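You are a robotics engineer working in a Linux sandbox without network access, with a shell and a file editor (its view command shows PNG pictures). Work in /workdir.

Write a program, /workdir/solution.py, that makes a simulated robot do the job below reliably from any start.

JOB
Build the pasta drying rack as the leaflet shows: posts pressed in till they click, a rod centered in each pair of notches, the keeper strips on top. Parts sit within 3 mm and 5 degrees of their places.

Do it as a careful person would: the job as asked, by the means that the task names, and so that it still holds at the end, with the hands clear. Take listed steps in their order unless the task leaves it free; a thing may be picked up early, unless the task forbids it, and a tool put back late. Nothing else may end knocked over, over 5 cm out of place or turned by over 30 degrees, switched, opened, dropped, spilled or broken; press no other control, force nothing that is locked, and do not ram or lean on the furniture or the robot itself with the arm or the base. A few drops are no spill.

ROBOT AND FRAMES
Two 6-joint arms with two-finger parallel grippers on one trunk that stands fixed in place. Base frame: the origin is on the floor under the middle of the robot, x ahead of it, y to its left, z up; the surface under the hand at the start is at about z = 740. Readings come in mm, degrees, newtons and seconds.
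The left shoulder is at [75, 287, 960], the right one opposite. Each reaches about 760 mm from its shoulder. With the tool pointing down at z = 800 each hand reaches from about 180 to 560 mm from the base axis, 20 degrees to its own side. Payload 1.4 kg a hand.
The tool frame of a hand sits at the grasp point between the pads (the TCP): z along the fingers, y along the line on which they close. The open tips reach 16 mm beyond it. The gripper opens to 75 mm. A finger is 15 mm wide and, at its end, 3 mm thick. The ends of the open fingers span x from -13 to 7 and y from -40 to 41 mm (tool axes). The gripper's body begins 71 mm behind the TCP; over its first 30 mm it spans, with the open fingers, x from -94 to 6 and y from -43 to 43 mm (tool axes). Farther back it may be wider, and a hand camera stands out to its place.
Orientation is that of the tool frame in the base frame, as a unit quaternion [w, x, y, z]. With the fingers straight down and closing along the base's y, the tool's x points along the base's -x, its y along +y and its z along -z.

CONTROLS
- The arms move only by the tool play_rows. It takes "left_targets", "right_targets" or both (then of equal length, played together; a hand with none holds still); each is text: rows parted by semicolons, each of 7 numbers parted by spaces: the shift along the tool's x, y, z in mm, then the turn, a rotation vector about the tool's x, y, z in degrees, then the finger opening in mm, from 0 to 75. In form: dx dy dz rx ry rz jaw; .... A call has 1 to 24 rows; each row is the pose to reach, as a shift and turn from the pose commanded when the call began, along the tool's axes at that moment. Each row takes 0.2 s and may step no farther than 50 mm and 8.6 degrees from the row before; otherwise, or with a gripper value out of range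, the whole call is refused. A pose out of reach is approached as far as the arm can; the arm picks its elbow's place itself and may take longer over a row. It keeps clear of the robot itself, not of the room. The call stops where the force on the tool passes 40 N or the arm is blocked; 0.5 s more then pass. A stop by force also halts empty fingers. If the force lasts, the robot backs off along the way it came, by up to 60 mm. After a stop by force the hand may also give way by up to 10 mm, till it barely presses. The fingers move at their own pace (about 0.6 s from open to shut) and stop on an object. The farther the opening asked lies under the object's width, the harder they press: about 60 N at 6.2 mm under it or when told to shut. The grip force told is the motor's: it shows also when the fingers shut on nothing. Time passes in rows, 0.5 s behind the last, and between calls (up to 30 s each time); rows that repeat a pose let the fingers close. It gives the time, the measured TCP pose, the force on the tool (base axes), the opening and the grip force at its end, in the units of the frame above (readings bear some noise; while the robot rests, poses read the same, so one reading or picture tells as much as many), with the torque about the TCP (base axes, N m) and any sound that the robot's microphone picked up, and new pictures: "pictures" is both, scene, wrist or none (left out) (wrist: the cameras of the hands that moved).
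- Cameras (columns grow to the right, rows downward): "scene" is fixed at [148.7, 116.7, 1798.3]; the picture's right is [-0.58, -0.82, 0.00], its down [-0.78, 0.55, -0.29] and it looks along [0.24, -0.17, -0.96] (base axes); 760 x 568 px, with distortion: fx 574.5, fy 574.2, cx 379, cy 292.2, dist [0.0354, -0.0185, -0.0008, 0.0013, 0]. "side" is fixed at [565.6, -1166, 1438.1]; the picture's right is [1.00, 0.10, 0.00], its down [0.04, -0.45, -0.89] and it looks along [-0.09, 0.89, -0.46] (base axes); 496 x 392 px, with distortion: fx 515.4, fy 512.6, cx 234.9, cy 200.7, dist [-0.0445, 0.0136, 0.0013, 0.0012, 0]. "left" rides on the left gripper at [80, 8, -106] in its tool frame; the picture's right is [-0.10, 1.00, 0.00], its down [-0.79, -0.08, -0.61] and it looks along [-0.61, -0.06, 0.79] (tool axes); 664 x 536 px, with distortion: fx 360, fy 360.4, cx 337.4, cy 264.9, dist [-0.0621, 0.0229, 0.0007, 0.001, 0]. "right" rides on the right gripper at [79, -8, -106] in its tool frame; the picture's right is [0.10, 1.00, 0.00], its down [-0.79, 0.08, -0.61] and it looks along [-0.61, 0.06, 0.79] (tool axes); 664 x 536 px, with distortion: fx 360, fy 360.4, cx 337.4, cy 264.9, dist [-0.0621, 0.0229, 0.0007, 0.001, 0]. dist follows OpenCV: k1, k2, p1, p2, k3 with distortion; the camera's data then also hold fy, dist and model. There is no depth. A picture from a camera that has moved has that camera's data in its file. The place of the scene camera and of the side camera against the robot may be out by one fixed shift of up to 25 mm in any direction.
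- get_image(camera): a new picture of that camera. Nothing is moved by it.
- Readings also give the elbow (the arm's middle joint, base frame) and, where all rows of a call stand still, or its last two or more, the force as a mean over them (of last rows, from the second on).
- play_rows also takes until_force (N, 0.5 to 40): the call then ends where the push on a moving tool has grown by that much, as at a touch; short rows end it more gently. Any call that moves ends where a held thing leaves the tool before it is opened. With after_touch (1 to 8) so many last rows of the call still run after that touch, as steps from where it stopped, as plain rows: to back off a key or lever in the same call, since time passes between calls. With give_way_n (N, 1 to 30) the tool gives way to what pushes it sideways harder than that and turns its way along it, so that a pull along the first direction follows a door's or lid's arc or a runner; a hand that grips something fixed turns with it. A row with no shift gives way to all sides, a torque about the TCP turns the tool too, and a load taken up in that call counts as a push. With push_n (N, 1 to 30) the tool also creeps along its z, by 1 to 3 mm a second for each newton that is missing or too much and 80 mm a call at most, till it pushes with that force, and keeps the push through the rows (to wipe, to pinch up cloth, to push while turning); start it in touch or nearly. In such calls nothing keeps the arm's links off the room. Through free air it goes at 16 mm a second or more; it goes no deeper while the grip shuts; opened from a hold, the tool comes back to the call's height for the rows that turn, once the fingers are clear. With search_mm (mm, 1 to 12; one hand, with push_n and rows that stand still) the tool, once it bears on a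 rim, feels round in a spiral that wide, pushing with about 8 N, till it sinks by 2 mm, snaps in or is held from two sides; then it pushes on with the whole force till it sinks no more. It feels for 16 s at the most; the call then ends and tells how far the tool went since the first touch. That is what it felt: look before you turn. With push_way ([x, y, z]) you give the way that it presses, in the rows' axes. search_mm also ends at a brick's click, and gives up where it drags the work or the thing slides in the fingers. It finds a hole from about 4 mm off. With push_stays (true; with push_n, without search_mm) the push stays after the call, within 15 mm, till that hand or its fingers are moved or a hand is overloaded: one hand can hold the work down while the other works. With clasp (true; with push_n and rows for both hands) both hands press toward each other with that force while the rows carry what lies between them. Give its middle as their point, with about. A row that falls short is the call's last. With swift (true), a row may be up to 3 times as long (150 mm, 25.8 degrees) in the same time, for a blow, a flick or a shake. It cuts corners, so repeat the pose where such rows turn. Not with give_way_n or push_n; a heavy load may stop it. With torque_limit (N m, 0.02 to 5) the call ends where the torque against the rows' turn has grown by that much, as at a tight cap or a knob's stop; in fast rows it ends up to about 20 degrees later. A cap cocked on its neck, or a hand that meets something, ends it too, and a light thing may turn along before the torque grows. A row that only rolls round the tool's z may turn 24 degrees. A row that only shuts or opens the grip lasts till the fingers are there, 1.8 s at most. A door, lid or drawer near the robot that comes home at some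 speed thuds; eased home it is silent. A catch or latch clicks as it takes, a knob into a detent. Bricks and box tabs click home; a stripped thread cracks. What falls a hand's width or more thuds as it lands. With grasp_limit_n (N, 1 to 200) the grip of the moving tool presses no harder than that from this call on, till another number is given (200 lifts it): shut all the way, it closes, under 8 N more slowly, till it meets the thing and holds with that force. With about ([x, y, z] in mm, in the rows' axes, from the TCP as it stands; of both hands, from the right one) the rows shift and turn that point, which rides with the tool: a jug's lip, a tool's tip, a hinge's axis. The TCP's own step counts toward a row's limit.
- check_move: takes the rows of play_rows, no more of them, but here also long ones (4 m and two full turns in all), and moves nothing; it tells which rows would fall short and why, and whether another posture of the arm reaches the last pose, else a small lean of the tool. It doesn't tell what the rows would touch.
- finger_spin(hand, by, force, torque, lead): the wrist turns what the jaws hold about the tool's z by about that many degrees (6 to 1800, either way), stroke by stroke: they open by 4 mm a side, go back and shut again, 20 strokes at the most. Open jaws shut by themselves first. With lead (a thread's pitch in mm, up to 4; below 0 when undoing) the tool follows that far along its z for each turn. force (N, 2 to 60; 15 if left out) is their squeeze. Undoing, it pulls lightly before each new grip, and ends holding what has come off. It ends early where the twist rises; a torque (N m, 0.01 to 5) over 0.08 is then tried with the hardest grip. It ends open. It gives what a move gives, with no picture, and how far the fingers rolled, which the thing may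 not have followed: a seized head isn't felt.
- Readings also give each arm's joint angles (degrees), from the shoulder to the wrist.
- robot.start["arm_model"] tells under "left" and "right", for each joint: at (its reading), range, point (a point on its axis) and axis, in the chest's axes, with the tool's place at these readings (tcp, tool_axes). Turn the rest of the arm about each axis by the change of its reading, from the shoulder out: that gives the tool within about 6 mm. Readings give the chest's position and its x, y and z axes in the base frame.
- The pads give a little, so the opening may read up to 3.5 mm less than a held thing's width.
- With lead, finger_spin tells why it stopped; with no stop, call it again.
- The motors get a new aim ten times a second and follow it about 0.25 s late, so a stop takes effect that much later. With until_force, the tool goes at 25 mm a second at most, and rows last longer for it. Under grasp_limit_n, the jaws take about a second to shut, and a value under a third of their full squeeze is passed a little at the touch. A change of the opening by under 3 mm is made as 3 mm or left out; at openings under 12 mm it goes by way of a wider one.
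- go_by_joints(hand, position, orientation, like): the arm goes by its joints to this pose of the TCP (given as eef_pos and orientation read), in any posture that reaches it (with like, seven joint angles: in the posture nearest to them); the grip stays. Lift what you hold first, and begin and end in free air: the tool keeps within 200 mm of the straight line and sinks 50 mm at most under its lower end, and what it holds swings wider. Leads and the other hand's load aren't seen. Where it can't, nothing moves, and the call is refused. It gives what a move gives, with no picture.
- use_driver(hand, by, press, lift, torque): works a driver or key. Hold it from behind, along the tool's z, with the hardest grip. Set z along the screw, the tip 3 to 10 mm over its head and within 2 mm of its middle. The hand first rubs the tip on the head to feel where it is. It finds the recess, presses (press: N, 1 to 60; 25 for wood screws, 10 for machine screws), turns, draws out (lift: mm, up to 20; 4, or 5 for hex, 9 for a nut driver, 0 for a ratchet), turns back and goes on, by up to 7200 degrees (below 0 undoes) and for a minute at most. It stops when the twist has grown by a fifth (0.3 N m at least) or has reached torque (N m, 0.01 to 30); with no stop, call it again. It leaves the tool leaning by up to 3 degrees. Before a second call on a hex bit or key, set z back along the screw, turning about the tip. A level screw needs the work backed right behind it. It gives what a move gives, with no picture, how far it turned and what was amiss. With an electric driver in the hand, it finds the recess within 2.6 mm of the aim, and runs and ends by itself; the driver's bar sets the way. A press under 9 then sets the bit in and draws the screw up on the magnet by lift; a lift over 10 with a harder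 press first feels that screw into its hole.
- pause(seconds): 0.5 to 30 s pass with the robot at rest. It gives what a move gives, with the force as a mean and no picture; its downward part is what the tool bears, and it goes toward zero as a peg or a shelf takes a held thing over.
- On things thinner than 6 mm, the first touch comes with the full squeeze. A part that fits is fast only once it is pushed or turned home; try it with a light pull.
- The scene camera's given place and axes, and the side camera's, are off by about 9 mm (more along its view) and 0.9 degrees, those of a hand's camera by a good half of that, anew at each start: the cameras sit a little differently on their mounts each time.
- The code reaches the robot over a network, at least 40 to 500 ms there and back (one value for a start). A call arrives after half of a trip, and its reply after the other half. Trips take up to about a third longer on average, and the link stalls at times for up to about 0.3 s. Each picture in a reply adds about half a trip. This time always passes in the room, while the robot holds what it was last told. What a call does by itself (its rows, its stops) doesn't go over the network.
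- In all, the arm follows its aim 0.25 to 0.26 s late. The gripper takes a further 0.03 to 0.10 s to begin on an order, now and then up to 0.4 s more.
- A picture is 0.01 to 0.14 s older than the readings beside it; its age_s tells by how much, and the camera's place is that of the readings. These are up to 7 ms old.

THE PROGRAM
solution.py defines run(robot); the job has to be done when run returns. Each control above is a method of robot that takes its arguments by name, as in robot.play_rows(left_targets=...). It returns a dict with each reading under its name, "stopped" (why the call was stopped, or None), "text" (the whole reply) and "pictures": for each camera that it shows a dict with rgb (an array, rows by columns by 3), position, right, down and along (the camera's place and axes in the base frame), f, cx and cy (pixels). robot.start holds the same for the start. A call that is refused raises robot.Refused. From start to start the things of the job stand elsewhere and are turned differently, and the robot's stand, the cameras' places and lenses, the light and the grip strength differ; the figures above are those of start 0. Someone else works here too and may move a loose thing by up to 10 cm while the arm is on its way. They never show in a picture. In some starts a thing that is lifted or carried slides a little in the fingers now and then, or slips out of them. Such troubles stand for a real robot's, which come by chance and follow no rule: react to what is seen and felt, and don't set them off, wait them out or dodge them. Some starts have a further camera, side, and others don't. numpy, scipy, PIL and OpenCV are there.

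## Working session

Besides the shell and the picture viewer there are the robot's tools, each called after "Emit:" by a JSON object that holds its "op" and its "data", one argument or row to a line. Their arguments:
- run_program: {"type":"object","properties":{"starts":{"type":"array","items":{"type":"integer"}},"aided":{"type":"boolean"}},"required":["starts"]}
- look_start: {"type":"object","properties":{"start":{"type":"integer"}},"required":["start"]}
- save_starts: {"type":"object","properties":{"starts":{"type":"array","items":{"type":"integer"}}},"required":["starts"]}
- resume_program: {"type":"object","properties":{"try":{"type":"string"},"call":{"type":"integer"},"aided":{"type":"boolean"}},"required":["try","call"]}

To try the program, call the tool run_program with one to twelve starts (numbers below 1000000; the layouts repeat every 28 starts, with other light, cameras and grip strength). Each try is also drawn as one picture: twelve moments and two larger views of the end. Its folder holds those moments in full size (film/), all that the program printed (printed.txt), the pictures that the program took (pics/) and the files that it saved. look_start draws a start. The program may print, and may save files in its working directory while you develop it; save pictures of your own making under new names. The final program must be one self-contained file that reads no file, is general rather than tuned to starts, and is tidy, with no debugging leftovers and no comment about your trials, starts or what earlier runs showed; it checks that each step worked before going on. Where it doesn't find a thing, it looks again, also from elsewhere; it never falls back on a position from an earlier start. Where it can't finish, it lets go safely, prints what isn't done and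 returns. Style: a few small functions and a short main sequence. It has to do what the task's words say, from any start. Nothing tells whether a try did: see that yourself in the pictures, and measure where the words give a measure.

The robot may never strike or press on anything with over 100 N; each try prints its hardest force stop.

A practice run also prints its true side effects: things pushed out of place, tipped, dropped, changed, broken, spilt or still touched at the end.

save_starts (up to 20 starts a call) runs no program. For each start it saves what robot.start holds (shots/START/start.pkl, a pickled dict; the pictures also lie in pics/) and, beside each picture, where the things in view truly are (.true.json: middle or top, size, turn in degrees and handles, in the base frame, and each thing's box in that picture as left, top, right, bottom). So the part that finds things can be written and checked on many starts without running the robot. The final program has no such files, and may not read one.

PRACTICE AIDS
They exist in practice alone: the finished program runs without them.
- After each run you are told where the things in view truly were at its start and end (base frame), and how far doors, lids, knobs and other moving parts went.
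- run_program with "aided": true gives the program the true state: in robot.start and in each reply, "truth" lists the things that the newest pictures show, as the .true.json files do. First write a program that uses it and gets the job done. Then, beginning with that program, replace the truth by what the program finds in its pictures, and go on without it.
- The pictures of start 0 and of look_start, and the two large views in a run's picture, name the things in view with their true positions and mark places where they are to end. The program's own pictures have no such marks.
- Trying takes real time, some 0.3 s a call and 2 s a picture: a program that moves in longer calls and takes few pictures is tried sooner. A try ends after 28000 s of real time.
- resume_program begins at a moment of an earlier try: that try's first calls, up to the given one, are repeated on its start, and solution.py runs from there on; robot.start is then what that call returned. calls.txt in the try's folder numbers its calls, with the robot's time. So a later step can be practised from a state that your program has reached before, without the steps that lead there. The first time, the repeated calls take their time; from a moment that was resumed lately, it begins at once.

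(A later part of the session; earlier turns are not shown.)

View /workdir/pics/m.png

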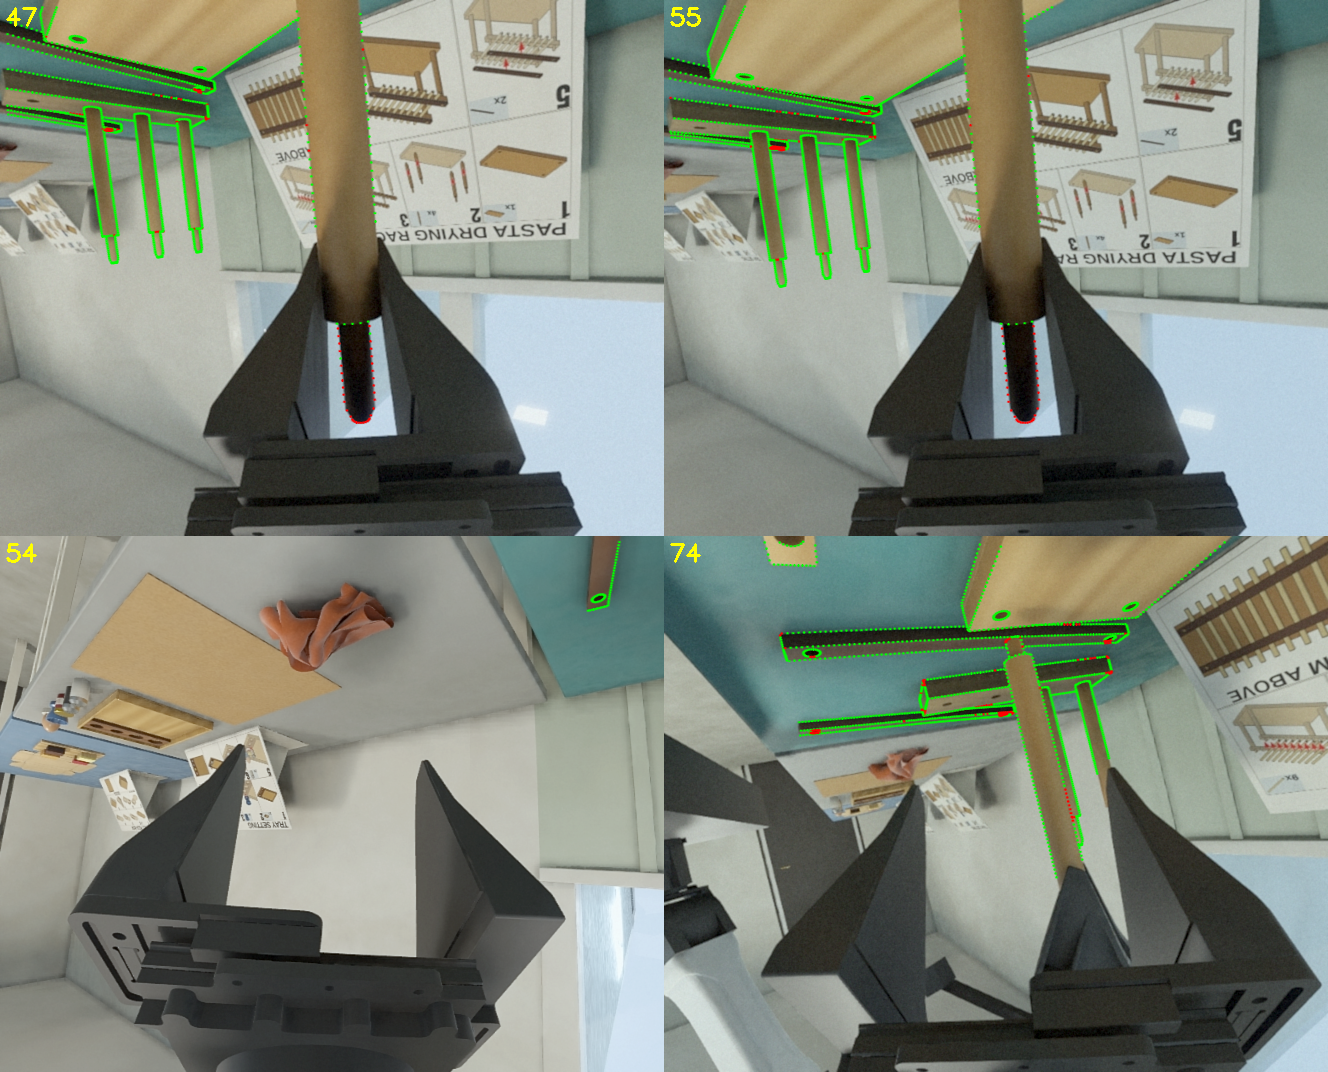

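```bash
cd /workdir; ls; wc -l src/*.py; cat dev/mk.sh dev/mkd.sh dev/drops.py
```

```text
__pycache__
dev
k0.py
pics
runs
shots
solution.py
src
src_014
src_015
src_017
start0
summ.py
  121 src/a_geometry.py
  172 src/b_shapes.py
  216 src/c_estimate.py
  202 src/d_views.py
  184 src/e_finding.py
  228 src/f_motion.py
  125 src/g_grasps.py
  147 src/h_looking.py
  191 src/h_skills.py
  213 src/i_building.py
   26 src/z_main.py
 1825 total
#!/bin/bash
# mk.sh exp.py : experiment build;  mk.sh : dev build of the full program;  mk.sh dry : only /tmp/dry_sol.py
cd /workdir/dev
cat ../src/[a-z]_*.py wrap.py > /tmp/dry_sol.py
if [ "$1" = dry ]; then exit; elif [ -n "$1" ]; then cat ../src/[a-y]_*.py aid.py $1 wrap.py > ../solution.py; else cp /tmp/dry_sol.py ../solution.py; fi
python -m py_compile ../solution.py && wc -l ../solution.py
#!/bin/bash
# dev build with deliberate drops
cd /workdir/dev; ./mk.sh; cat drops.py >> ../solution.py; python -m py_compile ../solution.py


# ---- DEV: lets go of parts on the way, to practise the recovery
DROP = {}
plain_send = World.send


def send(self, commands, **options):
    if not DROP:
        seed = int(abs(self.robot.start['left_eef_pos'][0]) * 1000 + abs(self.robot.start['right_eef_pos'][1]) * 10)
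        g = np.random.default_rng(seed)
        quota = dict(post=2 * (g.random() < POST_SHARE), rail=1 * (g.random() < .5), rod=3, strip=1)
        DROP.update(g=g, quota=quota, part=None, left=0, done=[])
    arm = next((a for a in commands if a.held), None)
    if arm and len(commands) == 1:
        if DROP['part'] is not arm.held:
            go = DROP['quota'][arm.held.kind] and arm.held not in DROP['done'] and DROP['g'].random() < .6
            DROP.update(part=arm.held, left=int(DROP['g'].integers(*DROP_ROWS)) if go else 10 ** 6)
        poses = commands[arm]
        if DROP['left'] < len(poses):
            k, part = DROP['left'], arm.held
            DROP['quota'][part.kind] -= 1
            DROP['done'].append(part)
            DROP['left'] = 10 ** 6
            if k > 2:
                plain_send(self, {arm: poses[:k - 2]})
            rows = poses[max(0, k - 2):k + 1]
            rows = list(rows) + [rows[-1]] * 3
            jaws = [0] * min(k, 2) + [42] * 9
            reply = self.robot.play_rows(**{arm.name + '_targets': ';'.join(' '.join(f'{v:.3f}' for v in (*offset(arm.command, T), j)) for T, j in zip(rows, jaws))})
            arm.command = rows[-1]
            self.take(reply)
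            print('DROPPED', part.kind, part.pose()[:3, 3])
            arm.opening = 0
            plain_send(self, {arm: [arm.command]})
            raise Trouble('still in the hand')
        DROP['left'] -= len(poses)
    plain_send(self, commands, **options)


World.send = send
POST_SHARE, DROP_ROWS = .5, (4, 36)
```

```bash
cd /workdir/src; cat a_geometry.py b_shapes.py c_estimate.py
```

```text
"""Builds the pasta drying rack: posts, rails, rods, keeper strips.

One estimate holds the poses of all parts and the errors of both arms and all cameras. Every
picture refines it, by fitting the edges of the parts' models. Units: mm, degrees, newtons.
"""
import copy
import itertools
from collections import namedtuple

import cv2
import numpy as np
from numpy.linalg import inv, norm
from scipy.spatial.distance import cdist
from scipy.spatial.transform import Rotation

X, Y, Z = np.eye(3)
RANDOM = np.random.default_rng(0)


class Trouble(Exception):
    """A step did not work out."""


# ---------------------------------------------------------------- geometry

def pose(at=(0, 0, 0), turn=(0, 0, 0)):
    T = np.eye(4)
    T[:3, :3], T[:3, 3] = Rotation.from_rotvec(np.array(turn, float), degrees=True).as_matrix(), at
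    return T


def turned(*turn):
    return pose(turn=turn)


def shifted(*at):
    return pose(at)


def turn_of(T):
    return Rotation.from_matrix(T[:3, :3]).as_rotvec(degrees=True)


def offset(A, B):
    """Shift and turn from pose A to pose B, in A's axes."""
    D = inv(A) @ B
    return np.r_[D[:3, 3], turn_of(D)]


def apply(T, points):
    return np.asarray(points) @ np.swapaxes(T[..., :3, :3], -1, -2) + (T[..., None, :3, 3] if T.ndim > 2 else T[:3, 3])


def unit(v):
    return v / np.maximum(norm(v, axis=-1, keepdims=True), 1e-9)


def ramp(x, low, high):
    return np.clip((x - low) / (high - low), 0, 1)


def between(A, B, n):
    """n poses on the straight way from A to B, ending at B."""
    d = offset(A, B)
    return np.array([A @ pose(d[:3] * f, d[3:] * f) for f in np.arange(1, n + 1) / n])


# ---------------------------------------------------------------- the arm's links

LINKS = [((0, 0, 0), 2), ((20, 0, 0), 1), ((0, 0, 264), 1), ((245, 0, 60), 1), ((74, 0, 0), 2), ((0, 0, 0), 0)]
TOOL = pose((166.3, 0, -44), (0, 90, 0))
HAND_MIDDLE = -35, 0, -110
JOINT_LOW = np.array([-110, -88, -62, -88, -88, -118])
JOINT_HIGH = np.array([110, 118, 85, 88, 88, 118])


def link_poses(q):
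    """Poses of the six links and the tool, seen from the shoulder, for one or many postures."""
    q = np.radians(q)
    T, out = np.eye(4), []
    for k, (at, axis) in enumerate(LINKS):
        i, j = (axis + 1) % 3, (axis + 2) % 3
        L = np.tile(np.eye(4), q.shape[:-1] + (1, 1))
        L[..., :3, 3] = at
        L[..., i, i] = L[..., j, j] = np.cos(q[..., k])
        L[..., j, i], L[..., i, j] = np.sin(q[..., k]), -np.sin(q[..., k])
        T = T @ L
        out.append(T)
    return np.array(out + [T @ TOOL])


def joint_angles(T):
    """Postures for one or many tool poses, seen from the shoulder; nan beyond the arm's length."""
    x, z = T[..., :3, 0], T[..., :3, 2]
    wrist = T[..., :3, 3] - 44 * x - 166.3 * z
    swing = np.arctan2(wrist[..., 1], wrist[..., 0])
    ahead = np.stack([np.cos(swing), np.sin(swing), 0 * swing], -1)
    left = np.cross(Z, ahead)
    yaw = np.arcsin(np.clip((z * left).sum(-1), -1, 1))
    pitch = np.arctan2(-z[..., 2], (z * ahead).sum(-1))
    r = (wrist * ahead).sum(-1) - 20 - 74 * np.cos(pitch)
    h = wrist[..., 2] + 74 * np.sin(pitch)
    d, upper, fore = np.hypot(r, h), 264, np.hypot(245, 60)
    with np.errstate(invalid='ignore'):
        lift = np.pi / 2 - np.arctan2(h, r) - np.arccos((upper ** 2 + d ** 2 - fore ** 2) / (2 * upper * d))
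        bend = np.pi / 2 + np.arctan2(60, 245) - np.arccos((upper ** 2 + fore ** 2 - d ** 2) / (2 * upper * fore))
    up = ahead * np.sin(pitch)[..., None] + Z * np.cos(pitch)[..., None]
    roll = np.arctan2((T[..., :3, 1] * up).sum(-1), -(x * up).sum(-1))
    return np.degrees(np.stack([swing, lift, bend, pitch - lift - bend, yaw, roll], -1))


def leeway(q):
    """Degrees left to the nearest joint limit."""
    return np.nan_to_num(np.minimum(q - JOINT_LOW, JOINT_HIGH - q), nan=-90).min(-1)


def jacobian(q, point=(0, 0, 0)):
    """How far a point, given in the tool's axes, goes for each joint's turn (mm per rad)."""
    links = link_poses(q)
    point = (links[6] @ [*point, 1])[..., :3]
    return np.stack([np.cross(T[..., :3, axis], point - T[..., :3, 3]) for T, (_, axis) in zip(links, LINKS)], -1)


# ---------------------------------------------------------------- models of the things

TABLE = 740                 # height of the table top
SPAN, GAUGE = 160, 62       # the posts' places along and across the base
DECK = 26.7                 # top of the base over the table
TENON, BARREL, PIN = 16, 190, 42
HOLDER = 24                 # height of the block that the posts come in
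CRADLE = 18                 # height of the rods' middles as they come
PITCH = 32                  # from notch to notch
UP = turned(0, -90, 0)      # stands a thing on its end
RAIL_LEVEL = DECK + BARREL
SEATS = {'post': [shifted(x, y, DECK) @ UP for y in (GAUGE, -GAUGE) for x in (SPAN, -SPAN)],
         'rail': [shifted(0, y, RAIL_LEVEL + 11) for y in (-GAUGE, GAUGE)],
         'rod': [pose((PITCH * k, 0, RAIL_LEVEL + 16), 90 * Z) for k in range(-4, 5)],
         'strip': [shifted(0, y, RAIL_LEVEL + 28) for y in (-GAUGE, GAUGE)]}
OUTLINE, CREASE, HOLE, GLOSSY = range(4)    # sorts of edges; glossy: the outline of dark wood, which may look grey


class Shape:
    """Edges for fitting to pictures, and solids that hide and obstruct. The long axis is x."""

    def __init__(self, kind):
        self.kind = kind
        self.edges = np.zeros((0, 13))      # point, tangent, normals of the two faces, sort
        self.rings = np.zeros((0, 3))       # round bodies: x, radius, slope
        self.solids = np.zeros((0, 7))      # low corner, high corner, round or not

    def line(self, a, b, face, other, margin=1.5):
        a, way = np.array(a, float), np.subtract(b, a)
        steps = np.linspace(margin, norm(way) - margin, max(2, int(norm(way) / (2 if norm(way) < 30 else 4))))
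        self.edges = np.r_[self.edges, [[*(a + s * unit(way)), *unit(way), *face, *other, OUTLINE] for s in steps]]

    def circle(self, middle, radius, face, sort):
        for angle in range(0, 360, 15):
            out = apply(pose(turn=face * angle), Y)
            side = -out if sort == HOLE else out
            self.edges = np.r_[self.edges, [[*(middle + radius * out), *np.cross(face, out), *face, *side, sort]]]

    def solid(self, low, high, round_=False):
        self.solids = np.r_[self.solids, [[*low, *high, round_]]]
        return self

    def box(self, low, high):
        ends, axes = np.array([low, high], float), np.eye(3)
        for i, u, v in itertools.product(range(3), (0, 1), (0, 1)):
            j, k = (i + 1) % 3, (i + 2) % 3
            corner = axes[j] * ends[u] + axes[k] * ends[v]
            self.line(*(corner + axes[i] * ends), axes[j] * (2 * u - 1), axes[k] * (2 * v - 1))
        return self.solid(low, high)

    def barrel(self, x0, x1, r0, r1=None):
        r1, n = r1 or r0, max(2, int((x1 - x0) / 3))
        f = (np.arange(n) + .5) / n
        self.rings = np.r_[self.rings, np.c_[x0 + f * (x1 - x0), r0 + f * (r1 - r0), np.full(n, (r1 - r0) / (x1 - x0))]]
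        return self.solid((x0, -min(r0, r1), -min(r0, r1)), (x1, min(r0, r1), min(r0, r1)), True)

    def balls(self):
        if self.kind == 'post':
            return np.r_[beads((6 - TENON, 0, 0), (BARREL + PIN - 6, 0, 0), 6), beads((8, 0, 0), (BARREL - 8, 0, 0), 12)]
        length, width = self.solids[:, 3:5].max(0)
        return beads((width - length, 0, 0), (length - width, 0, 0), width + 1)

    def seen_from(self, eye):
        """Points, tangents, outward directions and sorts of the edges that face the eye."""
        at, tangent, face, other = np.split(self.edges[:, :12], 4, 1)
        sort, view = self.edges[:, 12].astype(int), unit(eye - at)
        a, b = (view * face).sum(1), (view * other).sum(1)
        out = np.where((sort == HOLE)[:, None], other, face + other)
        sort = np.where((sort == OUTLINE) & (np.minimum(a, b) > .02), CREASE, sort)
        keep = np.choose(sort, [np.maximum(a, b) > .1, np.minimum(a, b) > .1, a > .2])
        sort[(sort == OUTLINE) & (self.kind == 'strip')] = GLOSSY
        found = [(at[keep], tangent[keep], out[keep], sort[keep])]
        x, radius, slope = self.rings.T
        for sign in (-1, 1):
            graze = np.arccos(np.clip((radius + slope * (eye[0] - x)) / norm(eye[1:]), -1, 1))
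            angle = np.arctan2(eye[2], eye[1]) + sign * graze
            out = np.c_[0 * x, np.cos(angle), np.sin(angle)]
            found.append((out * radius[:, None] + np.outer(x, X), X + out * slope[:, None], out, np.full(len(x), OUTLINE)))
        return [np.concatenate(column) for column in zip(*found)]

    def hides(self, points, eye):
        way = eye - points
        way[np.abs(way) < 1e-6] = 1e-6
        hidden = np.zeros(len(points), bool)
        for *corners, round_ in self.solids:
            a, b = (np.add(corners[:3], .4) - points) / way, (np.add(corners[3:], -.4) - points) / way
            enter, leave = np.minimum(a, b).max(1), np.maximum(a, b).min(1)
            if round_:
                square = (way[:, 1:] ** 2).sum(1)
                middle = -(points[:, 1:] * way[:, 1:]).sum(1) / square
                half = middle ** 2 - ((points[:, 1:] ** 2).sum(1) - (corners[5] - .4) ** 2) / square
                half = np.sign(half) * np.sqrt(np.abs(half))
                enter, leave = np.maximum(enter, middle - half), np.minimum(leave, middle + half)
            hidden |= (leave > enter) & (leave > 0) & (enter < 1)
        return hidden


def base_shape():
    shape = Shape('base').box((-180, -85, 3), (180, 85, DECK))
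    for x, y in itertools.product((-SPAN, SPAN), (-GAUGE, GAUGE)):
        shape.circle(np.array([x, y, DECK]), 6.25, Z, HOLE)
    return shape


def post_shape():
    shape = Shape('post').barrel(-TENON, 0, 6).barrel(0, BARREL, 11)
    shape.barrel(BARREL, BARREL + PIN - 6, 6).barrel(BARREL + PIN - 6, BARREL + PIN, 6, 3.5)
    for x, radius, face in ((-TENON, 6, -X), (0, 11, -X), (BARREL, 11, X), (BARREL + PIN, 3.5, X)):
        shape.circle(x * X, radius, face, OUTLINE)
    return shape


def rail_shape():
    shape = Shape('rail').solid((-180, -11, -11), (180, 11, -1))
    cuts = [-180] + [PITCH * k + e * 6.5 for k in range(-4, 5) for e in (-1, 1)] + [180]
    for a, b in zip(cuts[::2], cuts[1::2]):
        shape.solid((a, -11, -1), (b, 11, 11))
    for e in (-1, 1):
        shape.line((-180, 11 * e, -11), (180, 11 * e, -11), -Z, e * Y)
        for f in (-1, 1):
            shape.line((180 * e, -11, 11 * f), (180 * e, 11, 11 * f), f * Z, e * X)
            shape.line((180 * e, 11 * f, -11), (180 * e, 11 * f, 11), e * X, f * Y)
            shape.circle(np.array([SPAN * e, 0, 11 * f]), 6.55, f * Z, HOLE)
        for k, (a, b) in enumerate(zip(cuts, cuts[1:])):
            shape.line((a, 11 * e, (11, -1)[k % 2]), (b, 11 * e, (11, -1)[k % 2]), Z, e * Y, 3)
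            for x, face in ((a, X), (b, -X)) if k % 2 else ():
                shape.line((x, 11 * e, -1), (x, 11 * e, 9), face, e * Y)
    return shape


def rod_shape():
    shape = Shape('rod').barrel(-110, 110, 6)
    for face in (-X, X):
        shape.circle(110 * face, 6, face, OUTLINE)
    return shape


def strip_shape():
    shape = Shape('strip').box((-180, -11, -6), (180, 11, 6))
    for x, face in itertools.product((-SPAN, SPAN), (-Z, Z)):
        shape.circle(x * X + 6 * face, 6.5, face, HOLE)
    return shape


def holder_shape():
    return Shape('holder').box((-135, -35, 0), (135, 35, HOLDER))


PLATE = Shape('plate').solid((-200, -425, 797), (153, 425, 840))     # the arms stand on it


def beads(a, b, radius, last_radius=None):
    """Balls (x, y, z, radius) in a row from a to b."""
    ends = np.array([[*a, radius], [*b, last_radius or radius]], float)
    return np.linspace(*ends, int(norm(np.subtract(b, a)) / ends[:, 3].mean() / 1.1) + 2)


# The robot's body as balls: on the links by their numbers, on the hand, and on a finger, whose pad is at y = 0.
LINK_BALLS = [(1, beads((0, 0, 155), (0, 0, 264), 45)),
              (2, beads((20, 0, 45), (245, 0, 60), 42, 38)),
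              (3, beads((74, 0, 0), (74, 0, 60), 39))]
FIRST_OF_WRIST, FIRST_OF_HAND = np.cumsum([len(balls) for _, balls in LINK_BALLS])[1:]
HAND_BALLS = np.concatenate([beads((-44, 0, -170), (-44, 0, -110), 33),
                             *[beads((x, -32, -86), (x, 32, -86), 19) for x in (-79, -56, -32, -9)],
                             beads((-10, 0, -125), (70, 0, -115), 12), [[85, 0, -113, 24], [-78, 0, -108, 20]]])
FINGER_BALLS = np.concatenate([beads((3, 1, 13.5), (3, 2, -4), 2.5, 3.5), beads((-5, 1, 13.5), (-12, 2, -4), 2.5, 3.5),
                               beads((1, 3, -10), (-3, 12, -64), 5, 13), beads((-13, 3, -10), (-74, 12, -66), 5, 13),
                               beads((-16, 5, -28), (-38, 12, -64), 8, 13)])
FINGER_CORNERS = np.array([(x, y, z) for xs, ys, z in (((-7, 6), (0, 3), 16), ((-85, 7), (0, 21), -71))
                           for x in xs for y in ys])


# ---------------------------------------------------------------- the estimate

class Estimate:
    """An extended Kalman filter. Its members own the unknowns, it keeps their covariance."""

    def __init__(self):
        self.covariance, self.first_doubt, self.members = np.zeros((0, 0)), np.zeros(0), []

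    def add(self, member, doubt):
        n = len(self.covariance)
        self.members.append(member)
        self.covariance, self.first_doubt = np.pad(self.covariance, (0, len(doubt))), np.r_[self.first_doubt, doubt]
        index = np.arange(n, n + len(doubt))
        self.forget(index)
        return index

    def forget(self, index):
        self.fade(index, 0, self.first_doubt[index])

    def fade(self, index, keep, doubt):
        """Keep that share of what is known of these unknowns, and add doubt."""
        self.covariance[index] *= keep
        self.covariance[:, index] *= keep
        self.covariance[index, index] += np.square(doubt) + 1e-8

    def correct(self, change):
        for member in self.members:
            member.correct(change[member.index])

    def saved(self):
        return self.covariance.copy(), [dict(vars(member)) for member in self.members]

    def restore(self, saved):
        self.covariance = saved[0].copy()
        for member, state in zip(self.members, saved[1]):
            vars(member).update(state)


class Frame:
    """A pose with six unknowns (shift and turn in its own axes), riding on its parent."""

    def __init__(self, estimate, local, doubt, parent=None):
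        self.estimate, self.local, self.parent = estimate, local, parent
        self.index = estimate.add(self, np.broadcast_to(doubt, 6))

    def pose(self):
        return self.parent.pose() @ self.local if self.parent else self.local

    def put(self, T, doubt, parent=None):
        self.local, self.parent = inv(parent.pose()) @ T if parent else T, parent
        self.estimate.fade(self.index, 0, doubt)

    def blur(self, doubt, about=np.zeros(3)):
        """Allow for a shift, and a turn about this point, that may have happened unseen."""
        G = np.block([[np.eye(3), np.radians(np.cross(np.eye(3), about))], [np.zeros((3, 3)), np.eye(3)]]) * doubt
        self.estimate.covariance[np.ix_(self.index, self.index)] += G @ G.T

    def correct(self, change):
        self.local = self.local @ pose(change[:3], change[3:])

    def slopes(self, points, ways):
        """How far points that ride on this frame go along these ways, for each unknown."""
        T = self.pose()
        J = self.parent.slopes(points, ways) if self.parent else np.zeros((len(points), len(self.estimate.covariance)))
        J[:, self.index] += np.c_[ways @ T[:3, :3], np.radians(np.cross(points - T[:3, 3], ways)) @ T[:3, :3]]
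        return J


class Part(Frame):
    def __init__(self, estimate, shape):
        super().__init__(estimate, turned(0, 0, 90), 0)
        self.shape, self.kind = shape, shape.kind
        self.known = False      # whether the pose can be trusted
        self.seat = None        # the place in the rack that it fills
        self.clicked = False
        self.fallen = False
        self.setbacks = 0       # failed tries at taking hold of it; they call for another grasp or another part

    def lose(self):
        self.put(self.pose(), 0, None if isinstance(self.parent, Arm) else self.parent)
        self.known = False


class Arm:
    """An arm's readings and commands, and the unknown errors between its readings and its true joints."""
    SLACK = .05
    PLAY = np.array([.15, .06, .02, .02, .04, .03])         # half of each joint's backlash

    def __init__(self, estimate, name, start):
        self.estimate, self.name, self.side = estimate, name, 1 if name == 'left' else -1
        self.root = shifted(60, 300 * self.side, 960)
        self.shoulder = Frame(estimate, self.root, [9, 9, 9, .5, .5, .5])
        doubt = np.r_[1, 1.3, 1.3, 3, 3, 2,                  # zero points
                      0, .25, .2, .25, .2, .1,               # sag
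                      .05, .03, .03, .03, .04, .04,          # backlash
                      [self.SLACK] * 6]                      # the rest, anew in each posture
        self.errors, self.index = np.r_[np.zeros(12), -self.PLAY, np.zeros(6)], estimate.add(self, doubt)
        self.flank = np.zeros(6)        # where the motors stand in their backlash, from -1 to 1
        self.bias = np.zeros(6)         # added to the commands, going by the last miss
        self.q, self.command, self.held = None, None, None
        self.read(start)
        self.opening, self.parked = 75, self.out_of_view(start['pictures']['scene']['position'])
        mount = inv(self.root @ link_poses(self.q)[6]) @ camera_pose(start['pictures'][name])
        self.camera = Frame(estimate, mount, [4, 4, 4, .4, .4, .4], self)

    @property
    def rest(self):
        """The posture drawn back from over the table; less so with a part in the hand."""
        return np.array([40 * self.side, -35, 15, 60, 0, 0.]) if self.held else self.parked

    def out_of_view(self, eye):
        """The folded posture that hides least of the table from this eye."""
        table = np.array(list(itertools.product(range(170, 660, 20), range(-560, 661, 20), [TABLE])))
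        postures = [np.array([swing * self.side, -45, 33, 60, 0, 0.]) for swing in (45, 55, 65, 75, 85)]
        return max(postures, key=lambda posture: in_sight(table, eye, self.all_balls(posture), []).sum())

    def read(self, reply):
        angles = np.delete(reply[self.name + '_joint angles'], 2) - [0, 0, 90, 0, 90, 0]
        q = angles * [-self.side, 1, 1, 1, self.side, -self.side]
        miss = reply[self.name + '_eef_pos'] - (self.root @ link_poses(q)[6])[:3, 3]
        J = np.radians(jacobian(q))
        q = q + J.T @ np.linalg.solve(J @ J.T + 3 * np.eye(3), miss)
        if self.q is not None:
            keep = np.exp(-np.abs(q - self.q).max() / 15)
            self.errors[18:] *= keep
            self.estimate.fade(self.index[18:], keep, self.SLACK * np.sqrt(1 - keep ** 2))
            pull = (joint_angles(inv(self.root) @ self.command) - q) / self.friction(q) if self.command is not None else 0
            slight = np.abs(q - self.q) < 2 * self.PLAY + .1
            self.flank = np.clip(np.where(slight, self.flank + (q - self.q) / self.PLAY, 1.3 * pull), -1, 1)
        self.q, self.width = q, reply[self.name + '_gripper_width']
        self.force = np.array(reply.get(self.name + '_mean force', reply[self.name + '_contact_force']))  # DEV
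        self.basis = self.error_basis(q, self.flank)
        self.correct(0)

    @staticmethod
    def error_basis(q, flank):
        weight = -jacobian(q, HAND_MIDDLE)[2] / [1, 400, 300, 120, 60, 20]
        return np.c_[np.eye(6), np.diag(weight), np.diag(flank), np.eye(6)]

    @staticmethod
    def friction(q):
        """By how much each joint trails its command; it grows with the load."""
        return [.24, .01, .26, .54, .37, .37] + np.abs(jacobian(q, HAND_MIDDLE)[2]) * [0, .0022, .0008, .0006, .0045, 0]

    def correct(self, change):
        self.errors = self.errors + change
        self.joints = self.q + self.basis @ self.errors
        self.links = link_poses(self.joints)

    def pose(self):
        return self.shoulder.local @ self.links[6]

    def slopes(self, points, ways):
        J = self.shoulder.slopes(points, ways)
        for k, (T, (_, axis)) in enumerate(zip(self.shoulder.local @ self.links, LINKS)):
            J[:, self.index] += np.outer(np.radians(np.cross(points - T[:3, 3], ways) @ T[:3, axis]), self.basis[k])
        return J

    def posture(self, T):
        """True joint angles that bring the tool to T."""
        return joint_angles(inv(self.shoulder.local) @ T)

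    def order(self, joints, way):
        """What to command for these true angles, reached turning this way; where the way is 0, the joint is left slack."""
        return joints - self.error_basis(joints, way) @ self.errors + way * (self.friction(joints) + way * self.bias)

    @staticmethod
    def yielding(joints, force, point=(0, 0, 0)):
        """By how much the soft joints give way when a point on the tool bears down with this force."""
        return -force * jacobian(joints, point)[..., 2, :] / STIFFNESS

    def balls(self, joints=None, opening=None, root=None):
        """Middles (postures, balls, 3) and radii of the balls that make up the arm; the hand's come last."""
        root = self.shoulder.local if root is None else root
        links = root @ link_poses(np.atleast_2d(self.joints if joints is None else joints))
        finger = FINGER_BALLS + [0, (self.width if opening is None else opening) / 2, 0, 0]
        groups = LINK_BALLS + [(6, np.r_[HAND_BALLS, finger, finger * [1, -1, 1, 1]])]
        return (np.concatenate([apply(links[k], balls[:, :3]) for k, balls in groups], 1),
                np.concatenate([balls[:, 3] for _, balls in groups]))

    def bulk(self, postures, opening=None, cargo=True):
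        """The same for the arm together with what it holds."""
        middles, radii = self.balls(postures, opening or max(self.width, self.opening))
        if cargo and self.held:
            balls = self.held.shape.balls()
            carried = self.shoulder.local @ link_poses(postures)[6] @ self.held.local
            middles, radii = np.concatenate([middles, apply(carried, balls[:, :3])], 1), np.r_[radii, balls[:, 3]]
        return middles, radii

    def all_balls(self, joints=None):
        """Rows of x, y, z and radius."""
        middles, radii = self.balls(joints)
        return np.c_[middles.reshape(-1, 3), np.tile(radii, len(middles))]


# ---------------------------------------------------------------- pictures

TEAL = np.array([.605, 1, .97])


def camera_pose(picture):
    T = shifted(*picture['position'])
    T[:3, :3] = Rotation.from_matrix(np.c_[picture['right'], picture['down'], picture['along']]).as_matrix()
    return T


def project(picture, camera, points):
    local = apply(inv(camera), points)
    x, y = np.clip(local[:, :2] / np.maximum(local[:, 2:], 1e-3), -3, 3).T
    k1, k2, p1, p2 = picture.get('dist', np.zeros(4))[:4]
    r2 = x * x + y * y
    gain = 1 + k1 * np.minimum(r2, 2.5) + k2 * np.minimum(r2, 2.5) ** 2
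    return np.c_[picture['cx'] + picture['f'] * (x * gain + 2 * p1 * x * y + p2 * (r2 + 2 * x * x)),
                 picture['cy'] + picture.get('fy', picture['f']) * (y * gain + p1 * (r2 + 2 * y * y) + 2 * p2 * x * y)]
```

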